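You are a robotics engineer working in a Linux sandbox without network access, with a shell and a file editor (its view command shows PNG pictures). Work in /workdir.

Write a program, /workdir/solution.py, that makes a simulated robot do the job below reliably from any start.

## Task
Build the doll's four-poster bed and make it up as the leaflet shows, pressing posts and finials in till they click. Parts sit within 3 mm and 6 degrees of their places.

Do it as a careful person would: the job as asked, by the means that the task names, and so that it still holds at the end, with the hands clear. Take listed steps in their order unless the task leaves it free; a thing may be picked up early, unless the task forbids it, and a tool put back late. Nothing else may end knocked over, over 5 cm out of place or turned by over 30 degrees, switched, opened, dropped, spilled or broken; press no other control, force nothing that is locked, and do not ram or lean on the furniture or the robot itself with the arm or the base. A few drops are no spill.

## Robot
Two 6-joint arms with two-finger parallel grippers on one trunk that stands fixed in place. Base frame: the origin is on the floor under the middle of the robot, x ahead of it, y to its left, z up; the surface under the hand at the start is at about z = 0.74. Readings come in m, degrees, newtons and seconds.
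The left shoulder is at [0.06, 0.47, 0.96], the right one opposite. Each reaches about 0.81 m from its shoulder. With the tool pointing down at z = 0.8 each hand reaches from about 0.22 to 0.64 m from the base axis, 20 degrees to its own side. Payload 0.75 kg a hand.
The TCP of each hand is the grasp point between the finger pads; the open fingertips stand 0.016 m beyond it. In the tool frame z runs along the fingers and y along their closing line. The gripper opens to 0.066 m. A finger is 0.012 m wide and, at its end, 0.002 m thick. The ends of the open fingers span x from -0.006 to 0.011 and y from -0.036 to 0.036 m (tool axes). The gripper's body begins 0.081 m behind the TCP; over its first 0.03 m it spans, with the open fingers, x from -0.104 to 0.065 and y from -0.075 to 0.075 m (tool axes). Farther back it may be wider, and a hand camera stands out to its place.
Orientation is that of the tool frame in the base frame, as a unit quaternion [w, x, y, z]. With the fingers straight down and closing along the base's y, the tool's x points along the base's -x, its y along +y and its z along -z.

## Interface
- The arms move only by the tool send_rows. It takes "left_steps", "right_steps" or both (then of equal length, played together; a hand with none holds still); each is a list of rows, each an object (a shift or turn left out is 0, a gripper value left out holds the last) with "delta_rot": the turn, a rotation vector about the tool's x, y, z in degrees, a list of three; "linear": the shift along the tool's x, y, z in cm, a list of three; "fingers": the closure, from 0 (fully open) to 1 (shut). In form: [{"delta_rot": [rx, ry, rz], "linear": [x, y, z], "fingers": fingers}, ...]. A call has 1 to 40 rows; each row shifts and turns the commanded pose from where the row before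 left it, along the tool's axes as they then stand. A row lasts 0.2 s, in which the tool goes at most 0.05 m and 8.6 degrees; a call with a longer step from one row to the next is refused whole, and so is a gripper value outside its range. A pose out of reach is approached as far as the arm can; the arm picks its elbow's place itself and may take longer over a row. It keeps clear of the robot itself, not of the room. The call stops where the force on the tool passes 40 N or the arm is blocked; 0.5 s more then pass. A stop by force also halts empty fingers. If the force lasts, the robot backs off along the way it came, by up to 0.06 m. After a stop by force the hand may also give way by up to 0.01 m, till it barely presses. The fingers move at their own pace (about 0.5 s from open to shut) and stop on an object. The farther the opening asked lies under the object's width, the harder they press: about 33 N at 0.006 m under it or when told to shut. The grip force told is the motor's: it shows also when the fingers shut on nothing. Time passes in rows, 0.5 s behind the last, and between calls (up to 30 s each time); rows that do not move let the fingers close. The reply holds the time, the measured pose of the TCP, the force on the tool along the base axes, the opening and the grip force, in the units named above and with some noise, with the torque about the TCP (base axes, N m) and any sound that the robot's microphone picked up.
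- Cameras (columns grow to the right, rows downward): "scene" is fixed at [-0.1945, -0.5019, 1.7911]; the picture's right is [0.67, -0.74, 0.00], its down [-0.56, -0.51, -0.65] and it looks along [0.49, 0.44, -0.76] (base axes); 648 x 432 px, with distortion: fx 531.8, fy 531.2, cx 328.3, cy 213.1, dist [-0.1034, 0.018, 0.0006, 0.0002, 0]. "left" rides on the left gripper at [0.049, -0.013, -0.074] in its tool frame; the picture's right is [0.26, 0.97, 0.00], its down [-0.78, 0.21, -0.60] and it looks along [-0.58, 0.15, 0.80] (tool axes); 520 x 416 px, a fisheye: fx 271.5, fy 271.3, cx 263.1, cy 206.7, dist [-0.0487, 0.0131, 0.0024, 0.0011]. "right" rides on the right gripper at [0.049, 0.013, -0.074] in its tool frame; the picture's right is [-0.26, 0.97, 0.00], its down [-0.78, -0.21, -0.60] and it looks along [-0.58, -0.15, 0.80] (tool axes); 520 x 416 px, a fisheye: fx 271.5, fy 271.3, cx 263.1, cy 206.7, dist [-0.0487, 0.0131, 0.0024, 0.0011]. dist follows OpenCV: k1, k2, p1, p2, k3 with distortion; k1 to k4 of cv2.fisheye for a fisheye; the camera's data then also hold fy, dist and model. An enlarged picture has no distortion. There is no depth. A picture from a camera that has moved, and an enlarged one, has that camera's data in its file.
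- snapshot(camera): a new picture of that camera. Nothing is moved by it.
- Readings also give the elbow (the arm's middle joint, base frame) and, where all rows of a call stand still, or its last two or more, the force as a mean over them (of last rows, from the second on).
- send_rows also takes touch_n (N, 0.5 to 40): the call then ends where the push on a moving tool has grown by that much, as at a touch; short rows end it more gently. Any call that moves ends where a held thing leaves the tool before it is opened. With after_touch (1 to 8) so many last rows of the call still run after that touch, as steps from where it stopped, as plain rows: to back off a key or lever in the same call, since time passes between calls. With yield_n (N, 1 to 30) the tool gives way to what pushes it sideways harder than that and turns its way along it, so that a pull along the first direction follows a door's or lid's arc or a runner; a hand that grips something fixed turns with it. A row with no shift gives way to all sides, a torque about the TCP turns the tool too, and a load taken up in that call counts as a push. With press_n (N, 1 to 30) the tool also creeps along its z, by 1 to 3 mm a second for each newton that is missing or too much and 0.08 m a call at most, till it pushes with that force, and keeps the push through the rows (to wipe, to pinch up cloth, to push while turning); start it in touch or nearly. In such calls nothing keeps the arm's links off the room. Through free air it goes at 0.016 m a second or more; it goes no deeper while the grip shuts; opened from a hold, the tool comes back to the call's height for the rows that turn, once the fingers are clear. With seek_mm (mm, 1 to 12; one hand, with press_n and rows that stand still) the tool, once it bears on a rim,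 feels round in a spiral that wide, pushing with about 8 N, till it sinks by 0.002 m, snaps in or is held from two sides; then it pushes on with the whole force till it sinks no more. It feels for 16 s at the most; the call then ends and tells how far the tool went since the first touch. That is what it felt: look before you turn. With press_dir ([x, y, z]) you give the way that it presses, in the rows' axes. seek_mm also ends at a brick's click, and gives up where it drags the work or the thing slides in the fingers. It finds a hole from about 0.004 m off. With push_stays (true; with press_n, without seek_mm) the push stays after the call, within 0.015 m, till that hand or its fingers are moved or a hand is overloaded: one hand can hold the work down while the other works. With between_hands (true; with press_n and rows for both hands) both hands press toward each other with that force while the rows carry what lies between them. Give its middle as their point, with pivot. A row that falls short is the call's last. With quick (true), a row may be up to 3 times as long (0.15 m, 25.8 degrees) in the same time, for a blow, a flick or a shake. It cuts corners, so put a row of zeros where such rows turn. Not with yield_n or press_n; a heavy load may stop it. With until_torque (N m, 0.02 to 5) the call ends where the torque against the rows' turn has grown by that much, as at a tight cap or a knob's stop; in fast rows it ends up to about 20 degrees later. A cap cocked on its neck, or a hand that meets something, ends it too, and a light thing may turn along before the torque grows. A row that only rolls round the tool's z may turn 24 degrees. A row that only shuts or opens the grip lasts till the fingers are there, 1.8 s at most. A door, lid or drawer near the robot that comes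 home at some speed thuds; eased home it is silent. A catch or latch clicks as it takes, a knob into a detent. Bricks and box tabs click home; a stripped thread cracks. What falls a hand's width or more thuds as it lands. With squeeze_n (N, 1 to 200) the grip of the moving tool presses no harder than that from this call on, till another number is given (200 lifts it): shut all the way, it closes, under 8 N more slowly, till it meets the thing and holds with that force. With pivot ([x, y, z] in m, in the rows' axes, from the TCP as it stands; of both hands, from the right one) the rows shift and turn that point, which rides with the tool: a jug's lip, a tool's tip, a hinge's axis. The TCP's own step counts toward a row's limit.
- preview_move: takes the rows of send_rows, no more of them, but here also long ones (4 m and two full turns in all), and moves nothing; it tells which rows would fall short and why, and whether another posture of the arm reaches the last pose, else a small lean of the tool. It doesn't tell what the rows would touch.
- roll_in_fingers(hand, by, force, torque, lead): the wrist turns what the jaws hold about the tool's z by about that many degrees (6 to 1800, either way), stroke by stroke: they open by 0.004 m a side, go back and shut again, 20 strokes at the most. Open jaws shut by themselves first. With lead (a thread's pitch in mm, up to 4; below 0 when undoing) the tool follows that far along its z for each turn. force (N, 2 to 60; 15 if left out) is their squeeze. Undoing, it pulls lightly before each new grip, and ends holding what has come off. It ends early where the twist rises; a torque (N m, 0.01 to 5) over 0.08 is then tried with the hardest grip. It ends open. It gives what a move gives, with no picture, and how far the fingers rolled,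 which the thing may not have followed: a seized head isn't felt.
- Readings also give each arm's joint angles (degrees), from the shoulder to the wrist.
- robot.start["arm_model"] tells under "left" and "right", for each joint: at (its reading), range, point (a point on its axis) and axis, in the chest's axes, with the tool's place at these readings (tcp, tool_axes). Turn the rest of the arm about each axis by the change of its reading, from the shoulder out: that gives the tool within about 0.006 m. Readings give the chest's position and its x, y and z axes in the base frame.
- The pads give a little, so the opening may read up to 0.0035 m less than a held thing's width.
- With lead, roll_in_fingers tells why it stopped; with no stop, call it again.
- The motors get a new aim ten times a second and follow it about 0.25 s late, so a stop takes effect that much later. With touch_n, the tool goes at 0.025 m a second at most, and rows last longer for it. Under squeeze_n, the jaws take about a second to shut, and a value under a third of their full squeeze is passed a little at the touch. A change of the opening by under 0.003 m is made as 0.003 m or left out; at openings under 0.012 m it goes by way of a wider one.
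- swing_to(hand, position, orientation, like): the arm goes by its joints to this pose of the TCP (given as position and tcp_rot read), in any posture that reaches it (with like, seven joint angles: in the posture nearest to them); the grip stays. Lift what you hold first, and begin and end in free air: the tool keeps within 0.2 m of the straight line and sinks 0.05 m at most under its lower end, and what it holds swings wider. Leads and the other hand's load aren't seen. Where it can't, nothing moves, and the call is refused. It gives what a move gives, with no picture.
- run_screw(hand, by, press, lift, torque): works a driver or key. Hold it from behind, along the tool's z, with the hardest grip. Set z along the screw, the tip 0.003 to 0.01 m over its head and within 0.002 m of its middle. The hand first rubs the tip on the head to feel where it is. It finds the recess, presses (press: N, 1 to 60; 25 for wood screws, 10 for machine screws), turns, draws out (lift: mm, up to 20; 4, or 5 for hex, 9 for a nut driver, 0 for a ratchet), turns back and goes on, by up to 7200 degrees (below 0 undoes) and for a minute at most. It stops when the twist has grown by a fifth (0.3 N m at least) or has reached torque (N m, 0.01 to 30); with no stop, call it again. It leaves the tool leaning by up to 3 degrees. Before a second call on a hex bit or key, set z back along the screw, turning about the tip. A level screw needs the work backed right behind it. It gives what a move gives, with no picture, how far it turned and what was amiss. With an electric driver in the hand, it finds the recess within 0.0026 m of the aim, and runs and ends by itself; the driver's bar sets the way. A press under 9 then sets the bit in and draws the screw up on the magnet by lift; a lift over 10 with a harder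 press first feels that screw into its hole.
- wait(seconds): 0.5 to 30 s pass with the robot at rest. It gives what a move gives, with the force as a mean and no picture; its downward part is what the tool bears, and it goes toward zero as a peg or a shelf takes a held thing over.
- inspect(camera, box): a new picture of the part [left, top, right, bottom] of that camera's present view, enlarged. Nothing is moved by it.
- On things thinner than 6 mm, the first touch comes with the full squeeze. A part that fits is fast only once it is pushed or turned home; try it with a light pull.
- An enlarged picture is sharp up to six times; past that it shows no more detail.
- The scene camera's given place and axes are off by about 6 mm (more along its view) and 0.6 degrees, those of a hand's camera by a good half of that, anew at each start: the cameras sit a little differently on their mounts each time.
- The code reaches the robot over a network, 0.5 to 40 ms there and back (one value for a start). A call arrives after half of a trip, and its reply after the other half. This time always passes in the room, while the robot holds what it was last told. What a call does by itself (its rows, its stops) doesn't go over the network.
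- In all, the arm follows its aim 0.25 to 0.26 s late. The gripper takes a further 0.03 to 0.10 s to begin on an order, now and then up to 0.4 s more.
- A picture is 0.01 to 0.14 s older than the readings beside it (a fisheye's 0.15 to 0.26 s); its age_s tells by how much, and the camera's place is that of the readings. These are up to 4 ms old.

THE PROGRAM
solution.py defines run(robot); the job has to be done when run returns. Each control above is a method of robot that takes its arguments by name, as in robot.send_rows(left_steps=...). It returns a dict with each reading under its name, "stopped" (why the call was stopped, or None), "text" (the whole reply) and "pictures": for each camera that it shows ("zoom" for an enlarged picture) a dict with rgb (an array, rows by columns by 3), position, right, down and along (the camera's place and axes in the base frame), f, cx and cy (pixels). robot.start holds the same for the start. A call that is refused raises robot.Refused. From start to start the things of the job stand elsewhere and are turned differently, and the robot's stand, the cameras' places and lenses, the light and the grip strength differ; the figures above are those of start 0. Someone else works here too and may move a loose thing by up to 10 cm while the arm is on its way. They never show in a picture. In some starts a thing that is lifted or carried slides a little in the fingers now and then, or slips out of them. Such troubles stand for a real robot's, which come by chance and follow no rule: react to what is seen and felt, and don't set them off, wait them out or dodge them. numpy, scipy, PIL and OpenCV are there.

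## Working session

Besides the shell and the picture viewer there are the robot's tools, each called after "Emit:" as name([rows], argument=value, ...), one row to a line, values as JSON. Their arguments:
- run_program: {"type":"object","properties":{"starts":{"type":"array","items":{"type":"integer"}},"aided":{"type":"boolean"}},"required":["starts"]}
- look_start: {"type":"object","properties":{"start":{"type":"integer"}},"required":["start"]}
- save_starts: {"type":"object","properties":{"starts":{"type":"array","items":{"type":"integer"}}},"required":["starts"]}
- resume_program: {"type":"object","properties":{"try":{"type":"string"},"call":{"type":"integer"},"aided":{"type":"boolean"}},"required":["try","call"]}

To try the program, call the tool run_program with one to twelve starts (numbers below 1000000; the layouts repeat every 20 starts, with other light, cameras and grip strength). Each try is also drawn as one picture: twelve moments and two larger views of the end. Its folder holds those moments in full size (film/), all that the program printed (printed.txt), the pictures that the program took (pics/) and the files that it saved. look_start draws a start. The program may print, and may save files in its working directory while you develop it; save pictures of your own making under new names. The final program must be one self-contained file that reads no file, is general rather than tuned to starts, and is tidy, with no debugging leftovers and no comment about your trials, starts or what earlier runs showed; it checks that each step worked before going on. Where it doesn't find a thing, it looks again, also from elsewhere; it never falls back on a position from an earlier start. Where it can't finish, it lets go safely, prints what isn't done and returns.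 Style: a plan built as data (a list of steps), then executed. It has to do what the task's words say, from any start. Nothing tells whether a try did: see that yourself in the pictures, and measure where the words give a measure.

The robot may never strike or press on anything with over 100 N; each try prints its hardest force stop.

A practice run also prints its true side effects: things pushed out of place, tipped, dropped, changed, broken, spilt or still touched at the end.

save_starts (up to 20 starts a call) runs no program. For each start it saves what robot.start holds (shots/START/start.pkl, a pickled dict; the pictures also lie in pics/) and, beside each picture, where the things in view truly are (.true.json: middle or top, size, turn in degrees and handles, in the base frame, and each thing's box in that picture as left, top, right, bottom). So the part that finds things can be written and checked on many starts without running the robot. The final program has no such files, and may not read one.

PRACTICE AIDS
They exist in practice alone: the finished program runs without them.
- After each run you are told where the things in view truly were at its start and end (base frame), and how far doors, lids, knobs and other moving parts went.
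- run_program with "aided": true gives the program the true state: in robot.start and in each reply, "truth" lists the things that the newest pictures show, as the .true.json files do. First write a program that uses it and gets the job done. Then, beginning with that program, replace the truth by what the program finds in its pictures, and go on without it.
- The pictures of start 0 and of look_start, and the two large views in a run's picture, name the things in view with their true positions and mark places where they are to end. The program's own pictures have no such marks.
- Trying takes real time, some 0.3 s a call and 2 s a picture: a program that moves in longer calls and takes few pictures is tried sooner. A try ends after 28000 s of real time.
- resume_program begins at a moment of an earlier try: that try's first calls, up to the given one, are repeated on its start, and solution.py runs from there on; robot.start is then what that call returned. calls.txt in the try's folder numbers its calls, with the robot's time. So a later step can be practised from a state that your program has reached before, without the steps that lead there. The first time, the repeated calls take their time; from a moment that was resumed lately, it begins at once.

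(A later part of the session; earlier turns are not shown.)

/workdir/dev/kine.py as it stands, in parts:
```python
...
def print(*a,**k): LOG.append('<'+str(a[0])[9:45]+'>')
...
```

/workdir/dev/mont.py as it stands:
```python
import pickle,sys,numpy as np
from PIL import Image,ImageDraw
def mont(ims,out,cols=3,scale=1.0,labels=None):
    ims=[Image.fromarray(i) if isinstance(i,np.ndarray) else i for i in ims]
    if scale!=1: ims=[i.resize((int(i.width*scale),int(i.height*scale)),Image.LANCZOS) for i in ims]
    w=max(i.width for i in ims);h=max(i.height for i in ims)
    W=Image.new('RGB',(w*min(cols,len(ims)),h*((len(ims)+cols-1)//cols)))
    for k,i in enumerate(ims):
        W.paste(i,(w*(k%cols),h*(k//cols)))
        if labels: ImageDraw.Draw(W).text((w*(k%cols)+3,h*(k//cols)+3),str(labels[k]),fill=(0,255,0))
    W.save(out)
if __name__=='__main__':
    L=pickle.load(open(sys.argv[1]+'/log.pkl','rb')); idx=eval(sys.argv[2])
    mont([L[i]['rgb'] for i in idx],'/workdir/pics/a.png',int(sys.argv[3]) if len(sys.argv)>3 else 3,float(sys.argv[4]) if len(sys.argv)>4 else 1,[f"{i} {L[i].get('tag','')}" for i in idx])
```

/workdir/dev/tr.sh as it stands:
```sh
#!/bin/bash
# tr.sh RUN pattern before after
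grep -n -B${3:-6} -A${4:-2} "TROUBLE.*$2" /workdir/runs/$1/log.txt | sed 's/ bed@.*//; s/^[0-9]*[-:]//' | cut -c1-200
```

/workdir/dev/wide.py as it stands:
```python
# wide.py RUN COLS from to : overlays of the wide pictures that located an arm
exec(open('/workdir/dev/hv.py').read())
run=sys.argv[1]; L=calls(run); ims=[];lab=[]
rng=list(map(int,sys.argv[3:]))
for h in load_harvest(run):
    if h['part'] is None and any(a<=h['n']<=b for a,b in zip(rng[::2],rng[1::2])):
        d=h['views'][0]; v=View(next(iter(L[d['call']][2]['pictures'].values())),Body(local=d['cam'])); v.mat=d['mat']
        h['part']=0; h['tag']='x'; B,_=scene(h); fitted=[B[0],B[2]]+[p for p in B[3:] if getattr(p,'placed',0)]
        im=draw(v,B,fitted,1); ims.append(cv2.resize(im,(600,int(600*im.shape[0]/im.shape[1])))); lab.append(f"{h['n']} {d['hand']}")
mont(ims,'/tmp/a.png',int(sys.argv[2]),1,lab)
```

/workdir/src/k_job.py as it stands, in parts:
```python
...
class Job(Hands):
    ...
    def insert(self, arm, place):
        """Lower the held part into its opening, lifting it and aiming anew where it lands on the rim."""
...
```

View /tmp/a.png

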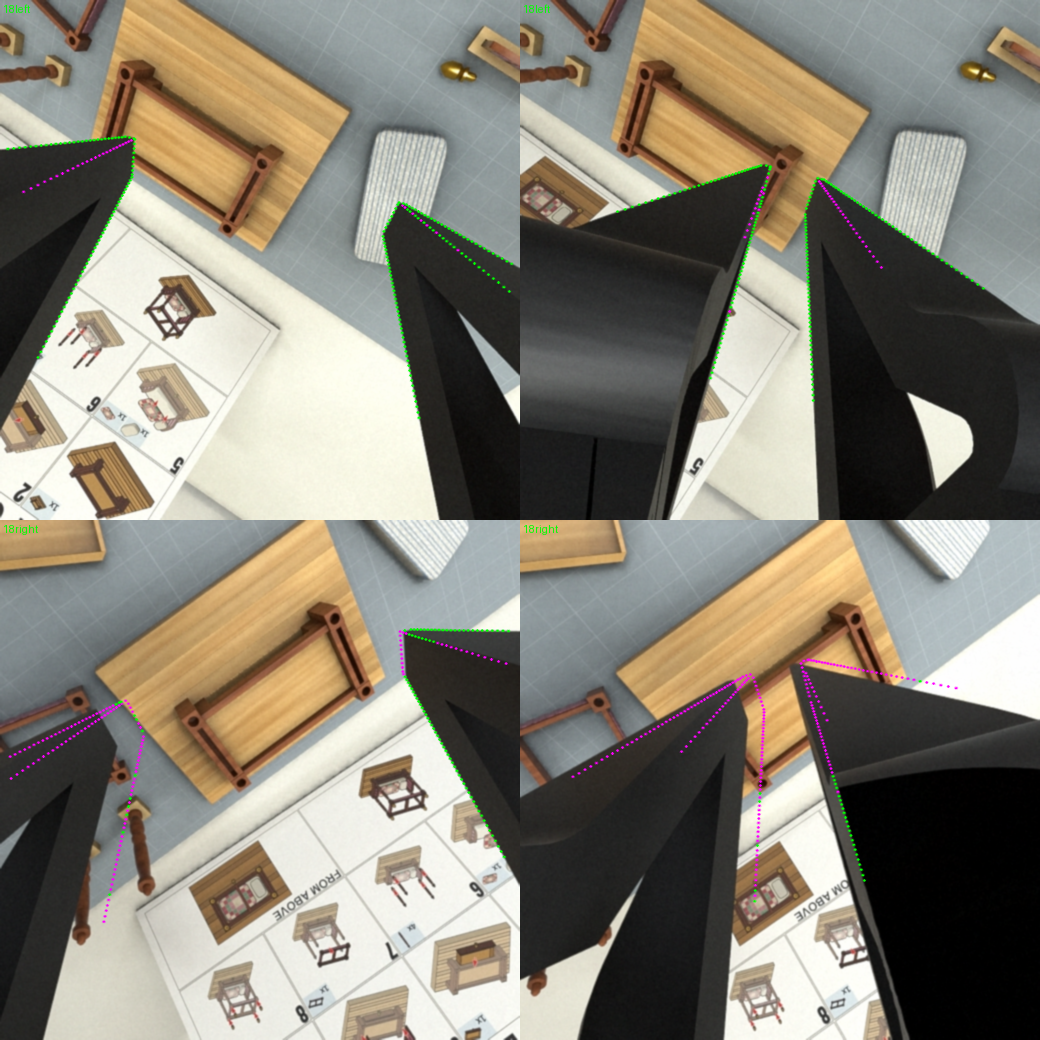

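```bash
cd /workdir; echo == 4; awk '/DUMP 03_foot/{f=1} /DUMP 04/{f=0} f' runs/031_start4/log.txt | sed 's/ bed@.*//' | cut -c1-150 | head -24; echo == 8; dev/tr.sh 031_start8 slipped 4 6; echo == 15;  awk '/DUMP 04_mat/{f=1} /DUMP 05/{f=0} f' runs/031_start15/log.txt | sed 's/ bed@.*//' | cut -c1-150 | head -34
```

```text
== 4
DUMP 03_footboard call 192
[192 326] real 1241 cpu 80
[198 335] examined 0.83 mattress@[-30.  204.6   9. ] yaw0.1 tilt1.3 (true [-30 205   9] 0 0)
[198 335] plan left 3.66 True 40 40
[202 349] seen 0.87 mattress@[-30.  204.6   9. ] yaw-180.0 tilt0.8 (true [-30 205   9] 0 0)
[205 351] seen 0.94 mattress@[-29.9 204.6   9. ] yaw180.0 tilt0.8 (true [-30 205   9] 0 0)
[207 354] gripped 0.9mm 56.4mm 56.0mm
[210 356] in hand 0.92 mattress@[-30.2 205.7  31.9] yaw180.0 tilt0.6 (true [-30 206  33] 0 0)
  [212 370.1] stopped in row 15 (left hand): the held thing left the tool; the commanded pose is now the measured one
[213 371] TROUBLE the mattress has slipped out of the fingers
[219 384] examined 0.52 mattress@[75.8  3.2 48.4] yaw-1.3 tilt2.3 (true [67  1 52] -1 10)
[219 384] plan right 6.37 False 49 50
[223 403] seen 0.12 mattress@[75.6  3.2 48.6] yaw-1.2 tilt2.4 (true [67  1 52] -1 10)
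[223 403] TROUBLE the mattress is not where it was
[232 418] examined 0.71 mattress@[69.5  1.4 50.7] yaw-2.2 tilt9.2 (true [67  1 52] -1 10)
[232 418] plan left 5.79 False 51 50
[236 436] seen 0.07 mattress@[69.4  1.4 50.8] yaw177.8 tilt9.2 (true [67  1 52] -1 10)
[236 436] TROUBLE the mattress is not where it was
[245 452] examined 0.70 mattress@[68.9  1.4 51.9] yaw178.4 tilt11.2 (true [67  1 52] -1 10)
[245 452] plan left 8.52 False 41 40
[249 469] seen 0.60 mattress@[68.4  1.6 52. ] yaw-1.6 tilt10.8 (true [67  1 52] -1 10)
[252 473] seen 0.49 mattress@[68.3  1.6 52.1] yaw-1.5 tilt10.8 (true [67  1 52] -1 10)
[254 477] gripped 0.5mm 56.1mm 56.0mm
[257 480] in hand 0.74 mattress@[70.   1.5 75.2] yaw-1.7 tilt9.6 (true [69  2 75] -1 9)
== 8
[532 873] seen 0.29 post@[  94.7 -280.7   60. ] yaw-45.3 tilt0.2 (true [  95 -281   59] 0 0)
[536 877] gripped 0.5mm 9.1mm 10.0mm
[539 880] in hand 0.59 post@[  94.2 -281.2   86. ] yaw-44.7 tilt1.3 (true [  95 -282   84] 0 1)
  [540 888.3] stopped in row 33 (right hand): the held thing left the tool; the commanded pose is now the measured one
[540 888] TROUBLE the post has slipped out of the fingers
[549 903] examined 0.81 post@[ -23.9 -131.2    7.1] yaw-16.8 tilt90.2 (true [ -24 -131    6] 127 90)
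[549 903] plan right 1.75 True 16 80
[553 914] seen 0.82 post@[ -23.7 -131.3    7.2] yaw37.1 tilt90.1 (true [ -24 -131    6] 127 90)
[556 917] seen 0.60 post@[ -23.8 -131.2    7.3] yaw37.3 tilt90.1 (true [ -24 -131    6] 127 90)
[558 919] gripped 0.4mm 9.1mm 10.0mm
[561 922] in hand 0.63 post@[ -23.5 -129.7   31.9] yaw40.3 tilt89.4 (true [ -23 -130   31] 128 90)
== 15
DUMP 04_mattress call 302
[302 468] real 1816 cpu 110
[308 484] examined 0.83 pillow@[127.  163.7   5.8] yaw12.6 tilt0.1 (true [128 164   6] 193 0)
[308 484] plan left 1.22 False 20 20
[312 502] seen 0.82 pillow@[128.2 164.1   6.4] yaw-167.5 tilt0.4 (true [128 164   6] 193 0)
[315 504] seen 0.80 pillow@[128.2 164.2   6.4] yaw-167.6 tilt0.5 (true [128 164   6] 193 0)
[317 508] gripped 0.7mm 42.6mm 44.0mm
[320 510] in hand 0.91 pillow@[127.7 164.4  30.6] yaw-167.9 tilt0.2 (true [128 164  30] 193 0)
[324 521] in hand 0.48 pillow@[-119.2   76.8   21.4] yaw-150.2 tilt0.2 (true [-119   76   21] 211 0)
[325 526] brought [ 0.5 -0.9  0.8] [-0.19 -0.02  0.12] [-1.1  0.6  4.6]
[333 536] examined 0.81 pillow@[-119.5   78.6    6.3] yaw-149.3 tilt0.2 (true [-119   78    6] 211 0)
[333 536] plan right 1.81 True 40 40
[338 554] seen 64.4mm pillow@[-119.6   78.6    6.3] yaw-149.3 tilt0.2 (true [-60  30   6] 197 0)
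[338 554] TROUBLE the pillow is not where it was
[344 566] examined 63.2mm pillow@[-127.8   80.     6. ] yaw-152.6 tilt0.0 (true [-60  30   6] 197 0)
[352 582] examined 0.27 pillow@[-177.5   73.    -3. ] yaw90.0 tilt0.0 (true [-60  30   6] 197 0)
[360 602] examined 0.37 pillow@[-179.7   23.7    1.2] yaw90.0 tilt37.3 (true [-60  30   6] 197 0)
[360 602] plan right 1.75 True 13 40
[365 620] seen 0.43 pillow@[-179.1   23.6    1.8] yaw-90.1 tilt36.6 (true [-60  30   6] 197 0)
[368 622] seen 0.31 pillow@[-179.2   23.7    1.9] yaw-90.1 tilt36.3 (true [-60  30   6] 197 0)
[370 628] gripped 0.8mm 0.0mm 45.7mm
[370 628] TROUBLE the pillow is not in the fingers
[379 646] examined 0.27 pillow@[-180.1   31.6    1.2] yaw-90.0 tilt18.0 (true [-60  30   6] 197 0)
[387 669] examined 0.73 pillow@[-60.2  30.6   6.3] yaw16.4 tilt1.7 (true [-60  30   6] 197 0)
[387 669] plan right 0.18 False 8 10
[392 701] seen 0.77 pillow@[-60.3  30.6   6.4] yaw17.0 tilt1.2 (true [-60  30   6] 197 0)
[395 704] seen 0.67 pillow@[-60.3  30.6   6.5] yaw17.1 tilt1.0 (true [-60  30   6] 197 0)
[397 707] gripped 0.5mm 24.8mm 26.0mm
[400 710] in hand 0.61 pillow@[-59.7  31.9  31.5] yaw15.6 tilt1.0 (true [-60  32  31] 196 2)
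[403 717] in hand 0.68 pillow@[-80.  -81.4  18.6] yaw-119.8 tilt0.2 (true [-80 -81  18] 60 1)
[404 719] brought [1.5 1.  1.8] [-0.   -0.2   0.01] [-2.8 -3.9  2. ]
[412 731] examined 0.79 pillow@[-78.9 -79.2   6.3] yaw-120.5 tilt2.2 (true [-79 -79   6] 60 0)
[412 731] plan right 1.79 True 28 30
[416 743] seen 0.59 pillow@[-78.9 -79.2   6.3] yaw-120.4 tilt2.2 (true [-79 -79   6] 60 0)
```

```bash
cd /workdir; echo == 16; awk '/DUMP 04_mat/{f=1} /DUMP 06/{f=0} f' runs/031_start16/log.txt | sed 's/ bed@.*//' | cut -c1-160 | head -44; echo == 22; dev/tr.sh 031_start22 pillow 4 4
```

```text
== 16
DUMP 04_mattress call 247
[247 386] real 1467 cpu 89
[253 401] examined 0.52 pillow@[147.4 306.8   5.8] yaw15.5 tilt2.8 (true [147 306   6] 195 0)
[253 401] plan left 1.66 True 17 20
[257 415] seen 0.50 pillow@[147.6 306.8   6.1] yaw15.6 tilt2.5 (true [147 306   6] 195 0)
[260 418] seen 0.48 pillow@[147.5 306.8   6.1] yaw15.6 tilt2.5 (true [147 306   6] 195 0)
[262 421] gripped 0.4mm 42.8mm 44.0mm
[265 423] in hand 0.70 pillow@[149.  308.   32.5] yaw15.4 tilt0.1 (true [149 307  32] 196 0)
[271 434] in hand 0.57 pillow@[77.1 42.3 79.4] yaw0.4 tilt0.8 (true [76 43 80] 180 0)
[280 443] align 0.55 [0.3 0.6 0.9] [ 1.03 -0.45  0.38] changed [-0. -0. -0.] [ 0.22 -0.07  0.07] pillow@[76.1 44.4 67.9] yaw0.5 tilt1.1 (true [75 45 68] 180 1)
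[284 449] settled 0.6mm [0.4 0.3 0.5] [ 0.5  -0.43  0.09]
[289 452] check 0.55 [-0.8 -2.4  1.2] [-0.21 -0.28 -0.46] pillow@[74.7 43.1 64.2] yaw-0.3 tilt0.4 (true [76 45 63] 180 0)
[289 452] TROUBLE the pillow does not sit right
[295 469] examined 0.53 pillow@[75.7 46.4 63.7] yaw-1.0 tilt0.8 (true [76 45 63] 180 0)
[298 472] check 0.62 [ 1.3 -0.1 -0.5] [ 0.56 -1.21  0.17] pillow@[76.2 44.9 62.5] yaw0.2 tilt1.3 (true [76 45 63] 180 0)
DUMP 05_pillow call 298
[298 472] real 1734 cpu 111
[304 482] examined 0.45 quilt@[ 61.1 166.8   3.8] yaw99.7 tilt1.0 (true [ 60 167   4] -80 0)
[304 482] TROUBLE no grip brings the quilt to its place
[310 521] examined 0.46 quilt@[ 60.  167.7   4.5] yaw100.1 tilt0.3 (true [ 60 167   4] -80 0)
[310 521] plan left 1.75 True 30 30
[314 533] seen 14.1mm quilt@[ 59.9 167.7   4.5] yaw100.1 tilt0.3 (true [ 67 251   4] -72 0)
[314 533] TROUBLE the quilt is not where it was
[320 543] examined 0.11 quilt@[ 62.6 174.1   4.5] yaw90.1 tilt0.1 (true [ 67 251   4] -72 0)
[328 559] examined 0.54 quilt@[ 67.4 251.3   4.9] yaw108.0 tilt0.5 (true [ 67 251   4] -72 0)
[328 559] plan left 1.58 True 40 40
[332 573] seen 0.48 quilt@[ 67.3 251.3   4.9] yaw108.0 tilt0.8 (true [ 67 251   4] -72 0)
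[335 576] seen 0.46 quilt@[ 67.4 251.2   5. ] yaw108.0 tilt0.9 (true [ 67 251   4] -72 0)
[338 580] gripped 0.9mm 55.2mm 56.0mm
[341 582] in hand 0.53 quilt@[ 68.9 247.8  29.2] yaw108.4 tilt1.1 (true [ 69 247  29] -72 0)
[349 609] in hand 0.55 quilt@[ 75.1 -18.   77.9] yaw-0.0 tilt1.0 (true [ 75 -18  78] 180 1)
[354 615] align 0.50 [ 0.8 -0.   0.4] [ 0.36  0.06 -0.09] changed [ 0.4 -0.2  0.4] [ 0.17 -0.06  0.07] quilt@[ 76.3 -16.3  65.9] yaw0.0 tilt0.4 (true [ 76 -16  
[360 624] settled 1.1mm [ 0.9  0.1 -0.7] [ 0.73  0.21 -0.14]
[365 627] check 0.54 [0.6 0.5 0.2] [ 0.01 -0.46 -0.12] quilt@[ 76.3 -16.   61.7] yaw-0.0 tilt0.5 (true [ 76 -16  61] 180 0)
== 22
[256 430] in hand 0.76 pillow@[70.3 45.5 81.8] yaw179.7 tilt15.9 (true [69 45 82] 0 16)
[261 435] align 0.67 [ 0.3 -0.1 -0.3] [ 0.43 -0.37  0.13] changed [ 0.2 -0.4 -0.1] [ 0.01 -0.17 -0.01] pillow@[73.8 44.3 72.5] yaw-179.7 tilt16.4 (true [73 44 73] 0 16)
[262 437] settled 0.4mm [ 0.2 -0.1  0.2] [ 0.54 -0.23  0.12]
[267 441] check 0.83 [-0.  -3.1  0.3] [-1.1  -0.45 -0.44] pillow@[75.5 43.6 63.3] yaw-179.8 tilt1.2 (true [75 44 63] 0 0)
[267 441] TROUBLE the pillow does not sit right
[273 454] examined 0.61 pillow@[75.4 45.1 63.2] yaw180.0 tilt1.1 (true [75 44 63] 0 0)
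[276 456] check 0.92 [-0.7 -3.4  0.1] [-0.15  0.14 -0.07] pillow@[75.2 44.1 63.1] yaw-179.7 tilt0.2 (true [75 44 63] 0 0)
[276 456] TROUBLE the pillow does not sit right
[282 467] examined 0.52 pillow@[75.9 47.1 62.4] yaw-179.8 tilt0.7 (true [75 44 63] 0 0)
[285 471] check 0.68 [ 1.2 -0.7 -2. ] [ 0.11  0.05 -0.15] pillow@[77.  46.2 61. ] yaw-179.7 tilt0.1 (true [75 44 63] 0 0)
DUMP 05_pillow call 285
[285 471] real 1634 cpu 110
```

```bash
cd /workdir; ls runs/031_start22/film; python3 -c "
from PIL import Image
im=Image.open('runs/031_start22/film.png'); print(im.size)"; export OMP_NUM_THREADS=1; python3 dev/wide.py 031_start15 3 345 384
```

```text
00_0s.png
01_56s.png
02_98s.png
03_158s.png
04_234s.png
05_364s.png
06_507s.png
07_742s.png
08_869s.png
09_1069s.png
10_1253s.png
11_1523s.png
(1280, 1000)
```

View /workdir/runs/031_start22/film.png

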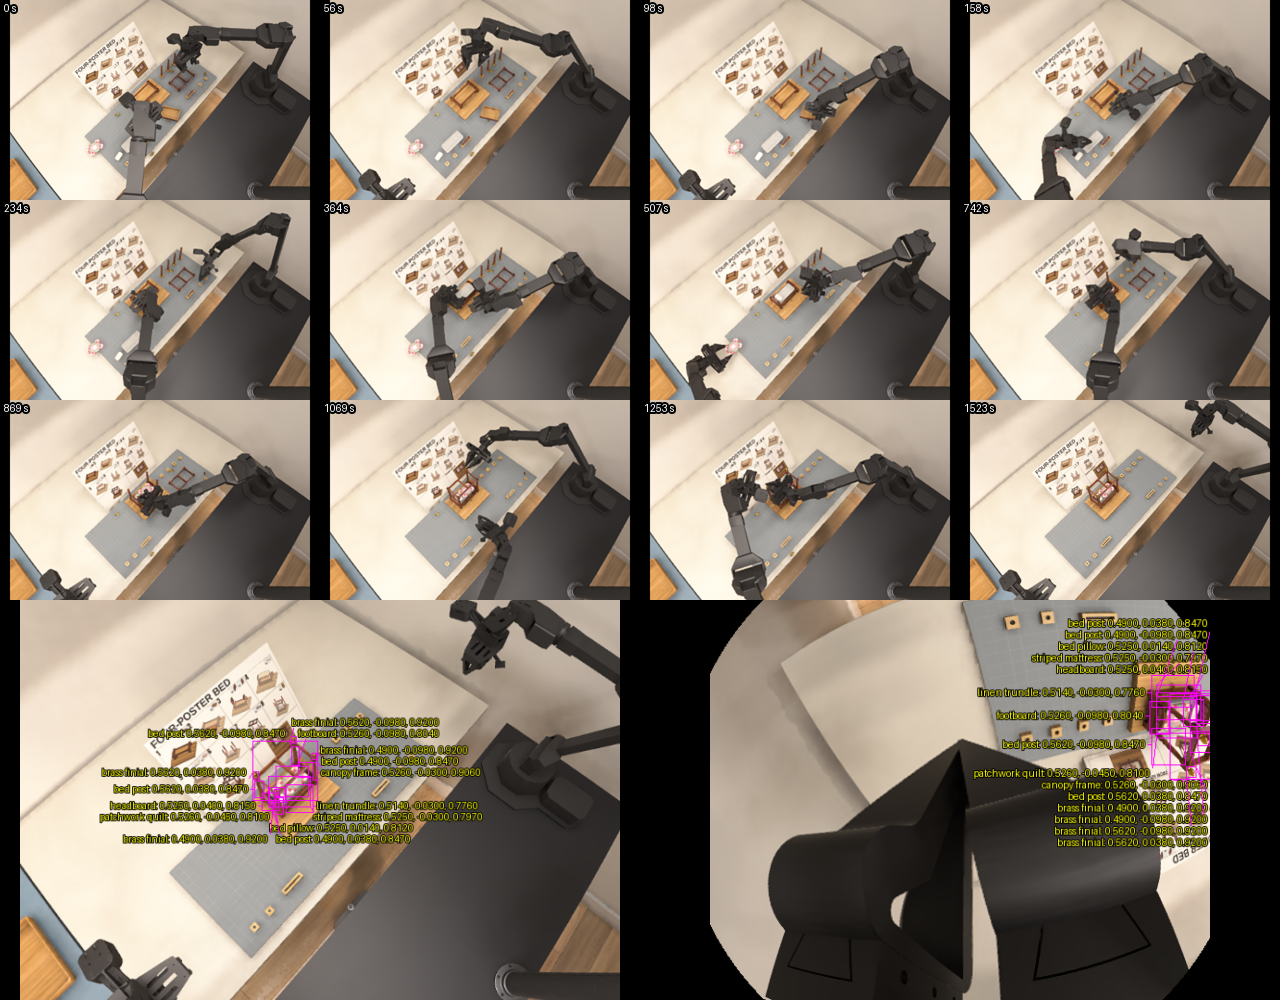

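View /tmp/a.png

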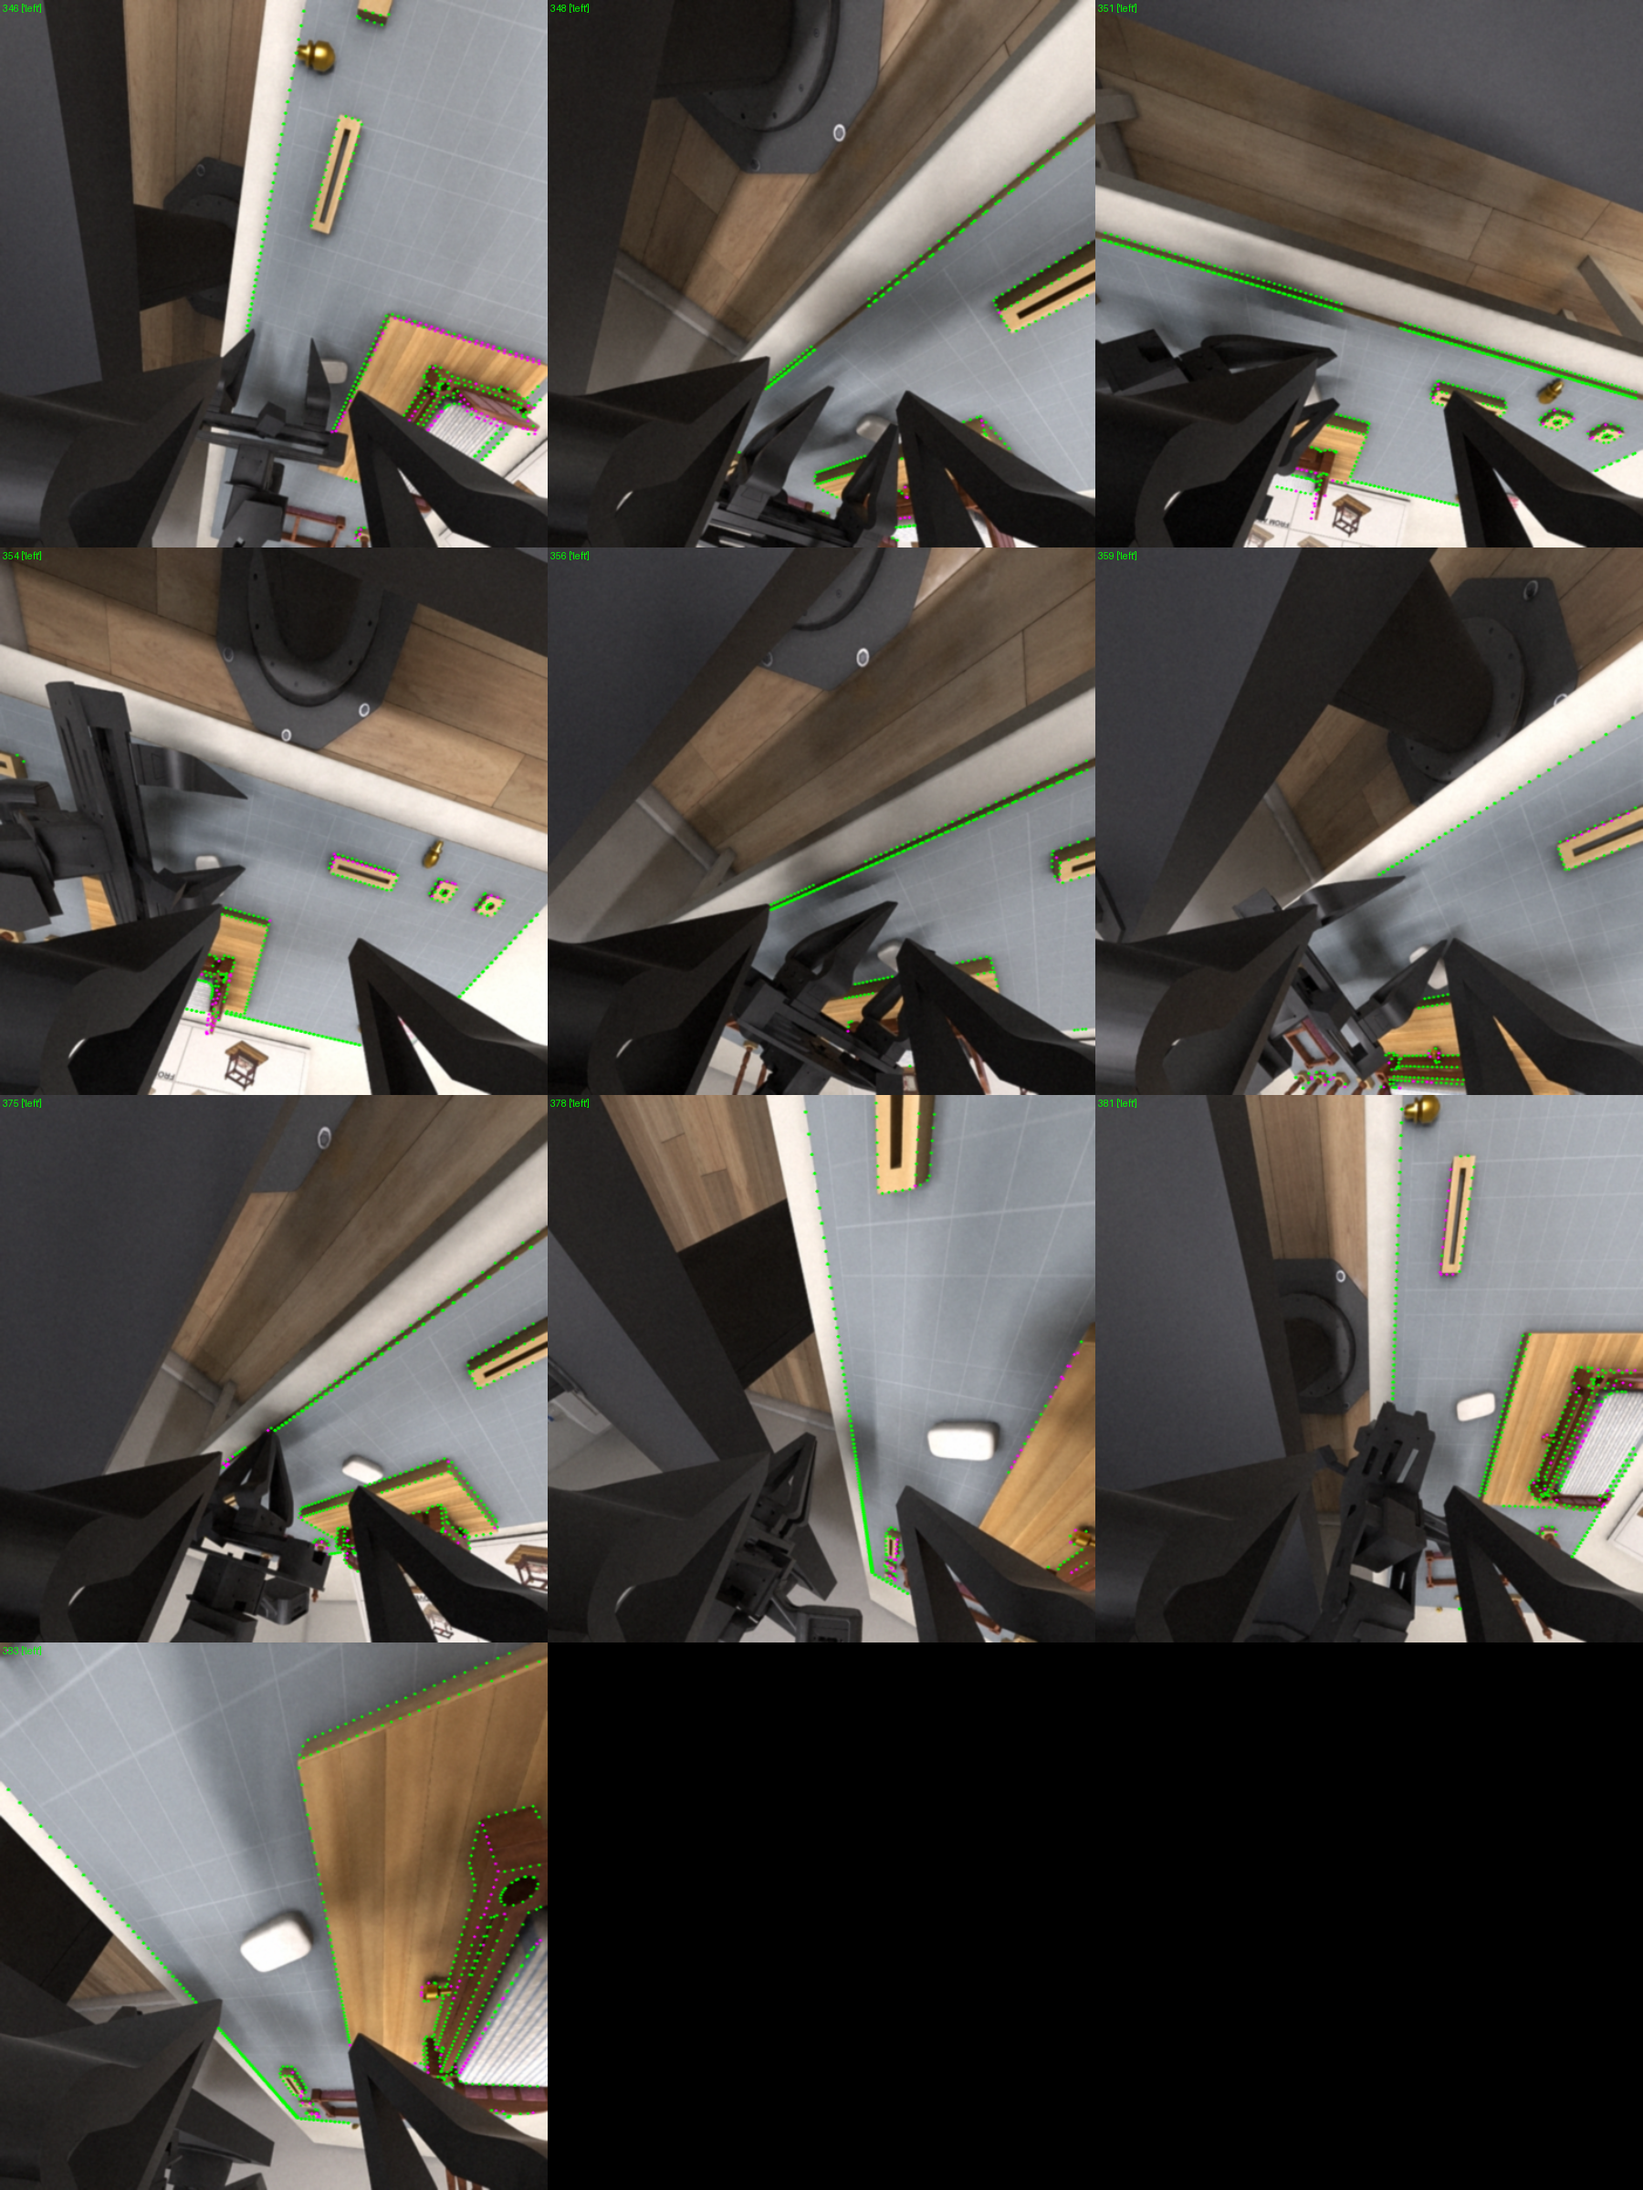

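```bash
cd /workdir; grep -h -A1 "heard" runs/031_start*/log.txt | grep pressed | sed 's/\] 0.0mm \(...\).*/] \1/' | awk '{print $NF, $4, $(NF-1)}' | tr -d ']' | sort -k1,1 -k2n | awk '{k=$1" "$2; a[k]=a[k]" "$3} END{for(k in a) print k":"a[k]}' | sort; grep -h "heard" runs/031_start*/log.txt | sed 's/.*heard/heard/' | sort | uniq -c; grep -B9 "pressed 30" runs/031_start21/log.txt | sed 's/ bed@.*//' | cut -c1-170; for w in "seen" "in hand" examined align check there; do for k in trundle headboard footboard mattress pillow quilt post canopy finial; do grep -h "\] $w .* $k@" runs/031_start{0,4,7,8,13,14,15,16,21,22,25}/log.txt | sed "s/.*\] $w //" | awk '{v=$1; if (v ~ /mm/) v=v/1000; print v+0}' | sort -n | awk -v k=$k '{a[NR]=$1} END{if(NR) printf "%s %.2f/%.2f/%.2f  ", substr(k,1,4), a[1], a[int(NR*.1)+1], a[int(NR/2)+1]}'; done; echo " <- $w"; done
```

```text
fin 13:    10.2 10.8 11.1 11.1 11.2 11.2 11.2 11.3 11.4 11.5 11.8 12.5 9.9
fin 18:  13.9 14.2 15.3 16.8
fin 8:  4.8 6.1 6.6 7.9 9.1
pos 13:    10.1 10.7 10.8 10.9 11.3 11.4 11.5 11.9 11.9 13.2 13.3 9.6
pos 18:  14.9 15.2 15.4 15.9 15.9 16.1 16.1 16.8 16.9 17.3 17.3
pos 24:  20.3 20.9 21.3 21.7 21.9 21.9 22.1 22.1 22.2 22.8 23.3
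pos 30: 27.1
pos 8: 6.5
     68 heard: snap
[624 1109] examined 0.63 post@[37.1 68.  99. ] yaw30.0 tilt0.5 (true [39 68 99] 95 0)
[624 1109] press plan right 0.37 70
[630 1126] there 0.71 post@[38.1 68.6 99.1] yaw30.0 tilt0.4 (true [39 68 99] 95 0)
[632 1130] over top 0.5mm
[633 1133] pressed 8 [-0.3 -1.4  1. ] [ 0.15  0.29 -0.18] [-0.5 -1.2  5.8] 0.0mm post@[38.1 68.6 99.1] yaw30.0 tilt0.4 (true [39 67 99] 94 1)
[634 1136] pressed 13 [-0.  -0.9  0.7] [ 0.5   0.28 -0.29] [-0.5  1.1 11.8] 0.0mm post@[38.1 68.6 99.1] yaw30.0 tilt0.4 (true [39 67 99] 94 1)
[635 1138] pressed 18 [ 0.1 -0.8  0.6] [ 0.37  0.36 -0.31] [-0.9 -1.4 16.9] 0.0mm post@[38.1 68.6 99.1] yaw30.0 tilt0.4 (true [39 67 99] 94 1)
[636 1140] pressed 24 [-0.1 -0.4  0.3] [ 0.41  0.35 -0.2 ] [ 0.3  1.  21.6] 0.0mm post@[38.1 68.6 99.1] yaw30.0 tilt0.4 (true [39 68 98] 94 1)
  [637 1142.4] heard: snap
[637 1142] pressed 30 [-0.5 -0.7 -1.1] [ 0.29  0.54 -0.23] [-0.1  1.3 27.1] 0.0mm post@[38.1 68.6 99.1] yaw30.0 tilt0.4 (true [39 67 98] 94 1)
trun 0.41/0.53/0.63  head 0.37/0.69/0.83  foot 0.70/0.75/0.82  matt 0.07/0.60/0.87  pill 0.06/0.48/0.70  quil 0.01/0.41/0.48  post 0.21/0.27/0.36  cano 0.21/0.29/0.50  fini 0.35/0.57/0.66   <- seen
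trun 0.50/0.51/0.69  head 0.64/0.72/0.86  foot 0.64/0.73/0.78  matt 0.58/0.68/0.80  pill 0.48/0.58/0.74  quil 0.44/0.46/0.55  post 0.17/0.53/0.66  cano 0.47/0.54/0.62  fini 0.55/0.64/0.73   <- in hand
trun 0.51/0.55/0.64  head 0.64/0.76/0.82  foot 0.75/0.81/0.85  matt 0.52/0.61/0.70  pill 0.06/0.27/0.69  quil 0.11/0.38/0.52  post 0.56/0.66/0.75  cano 0.48/0.49/0.64  fini 0.39/0.56/0.70   <- examined
head 0.56/0.62/0.74  foot 0.48/0.53/0.68  matt 0.58/0.59/0.73  pill 0.36/0.37/0.54  quil 0.39/0.47/0.51  post 0.34/0.46/0.55  cano 0.61/0.62/0.64  fini 0.44/0.48/0.57   <- align
trun 0.75/0.79/0.87  head 0.42/0.47/0.85  foot 0.73/0.75/0.81  matt 0.66/0.72/0.80  pill 0.55/0.62/0.74  quil 0.53/0.54/0.61  cano 0.63/0.63/0.66   <- check
trun 0.41/0.49/0.67  post 0.00/0.00/0.57  fini 0.00/0.00/0.00   <- there
```

```bash
cd /workdir; grep "\] \(seen\|in hand\) 0.\(1\|2[0-7]\).* \(post\|canopy\)@" runs/031_start*/log.txt | sed 's/runs.031_start//; s/ bed@.*//; s/.log.txt//' | cut -c1-120; cat > dev/fits2.py <<'E'
import sys,cv2,numpy as np
sys.path.insert(0,'/workdir/dev')
from mont import mont
ims=[];lab=[]
for a in sys.argv[3:]:
    s,n=a.split(':'); im=cv2.imread(f'/workdir/runs/{sys.argv[1]}_start{s}/fit_{int(n):04d}.jpg')[...,::-1]
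    for k in range(im.shape[1]//520): ims.append(np.ascontiguousarray(im[:,520*k:520*k+520])); lab.append(a)
mont(ims,'/tmp/a.png',int(sys.argv[2]),min(1,1800/520/int(sys.argv[2])),lab)
E
```

```text
0:[540 899] seen 0.27 post@[  94.9 -280.9   59.8] yaw-30.4 tilt0.2 (true [  95 -281   59] 0 0)
0:[696 1169] seen 0.21 canopy@[-78.1  41.3   8.8] yaw0.0 tilt0.1 (true [-78  41   8] 0 0)
13:[604 1030] seen 0.22 post@[  95.  -339.    59.6] yaw60.0 tilt0.3 (true [  95 -339   59] 0 0)
15:[695 1229] seen 0.23 post@[  95.2 -339.2   59.1] yaw104.9 tilt0.1 (true [  95 -339   59] 0 0)
15:[700 1234] in hand 0.25 post@[  95.1 -339.3   85.1] yaw105.2 tilt0.2 (true [  95 -339   83] 0 0)
16:[549 925] seen 0.21 post@[  95.3 -339.2   59.4] yaw105.2 tilt0.2 (true [  95 -339   59] 0 0)
16:[555 931] in hand 0.17 post@[  95.8 -339.    85.9] yaw106.6 tilt0.4 (true [  95 -339   84] 1 0)
21:[344 572] seen 0.27 post@[  94.8 -164.8   59.4] yaw-30.1 tilt0.2 (true [  95 -165   59] 0 0)
22:[493 837] seen 0.26 post@[  95.  -338.9   59.1] yaw105.3 tilt0.2 (true [  95 -339   59] 0 0)
22:[569 968] seen 0.25 canopy@[  -9.8 -229.9    8.7] yaw-180.0 tilt0.1 (true [ -10 -230    8] 0 0)
25:[502 823] seen 0.26 post@[  95.  -223.2   59.7] yaw-44.3 tilt0.4 (true [  95 -223   59] 0 0)
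25:[614 1019] seen 0.26 post@[  95.  -339.1   59.4] yaw90.1 tilt0.0 (true [  95 -339   59] 0 0)
25:[620 1025] in hand 0.17 post@[  95.4 -340.3   85.2] yaw89.8 tilt1.5 (true [  95 -339   83] 1 1)
7:[422 717] seen 0.26 post@[  94.6 -222.8   60. ] yaw-45.0 tilt0.2 (true [  95 -223   59] 0 0)
7:[578 1008] seen 0.21 post@[  95.1 -339.    59. ] yaw105.3 tilt0.1 (true [  95 -339   59] 0 0)
```

```bash
cd /workdir; python3 dev/fits2.py 031 4 0:540 0:696 13:604 15:700 16:549 16:555 22:569 25:620
```

```text
(no output)
```

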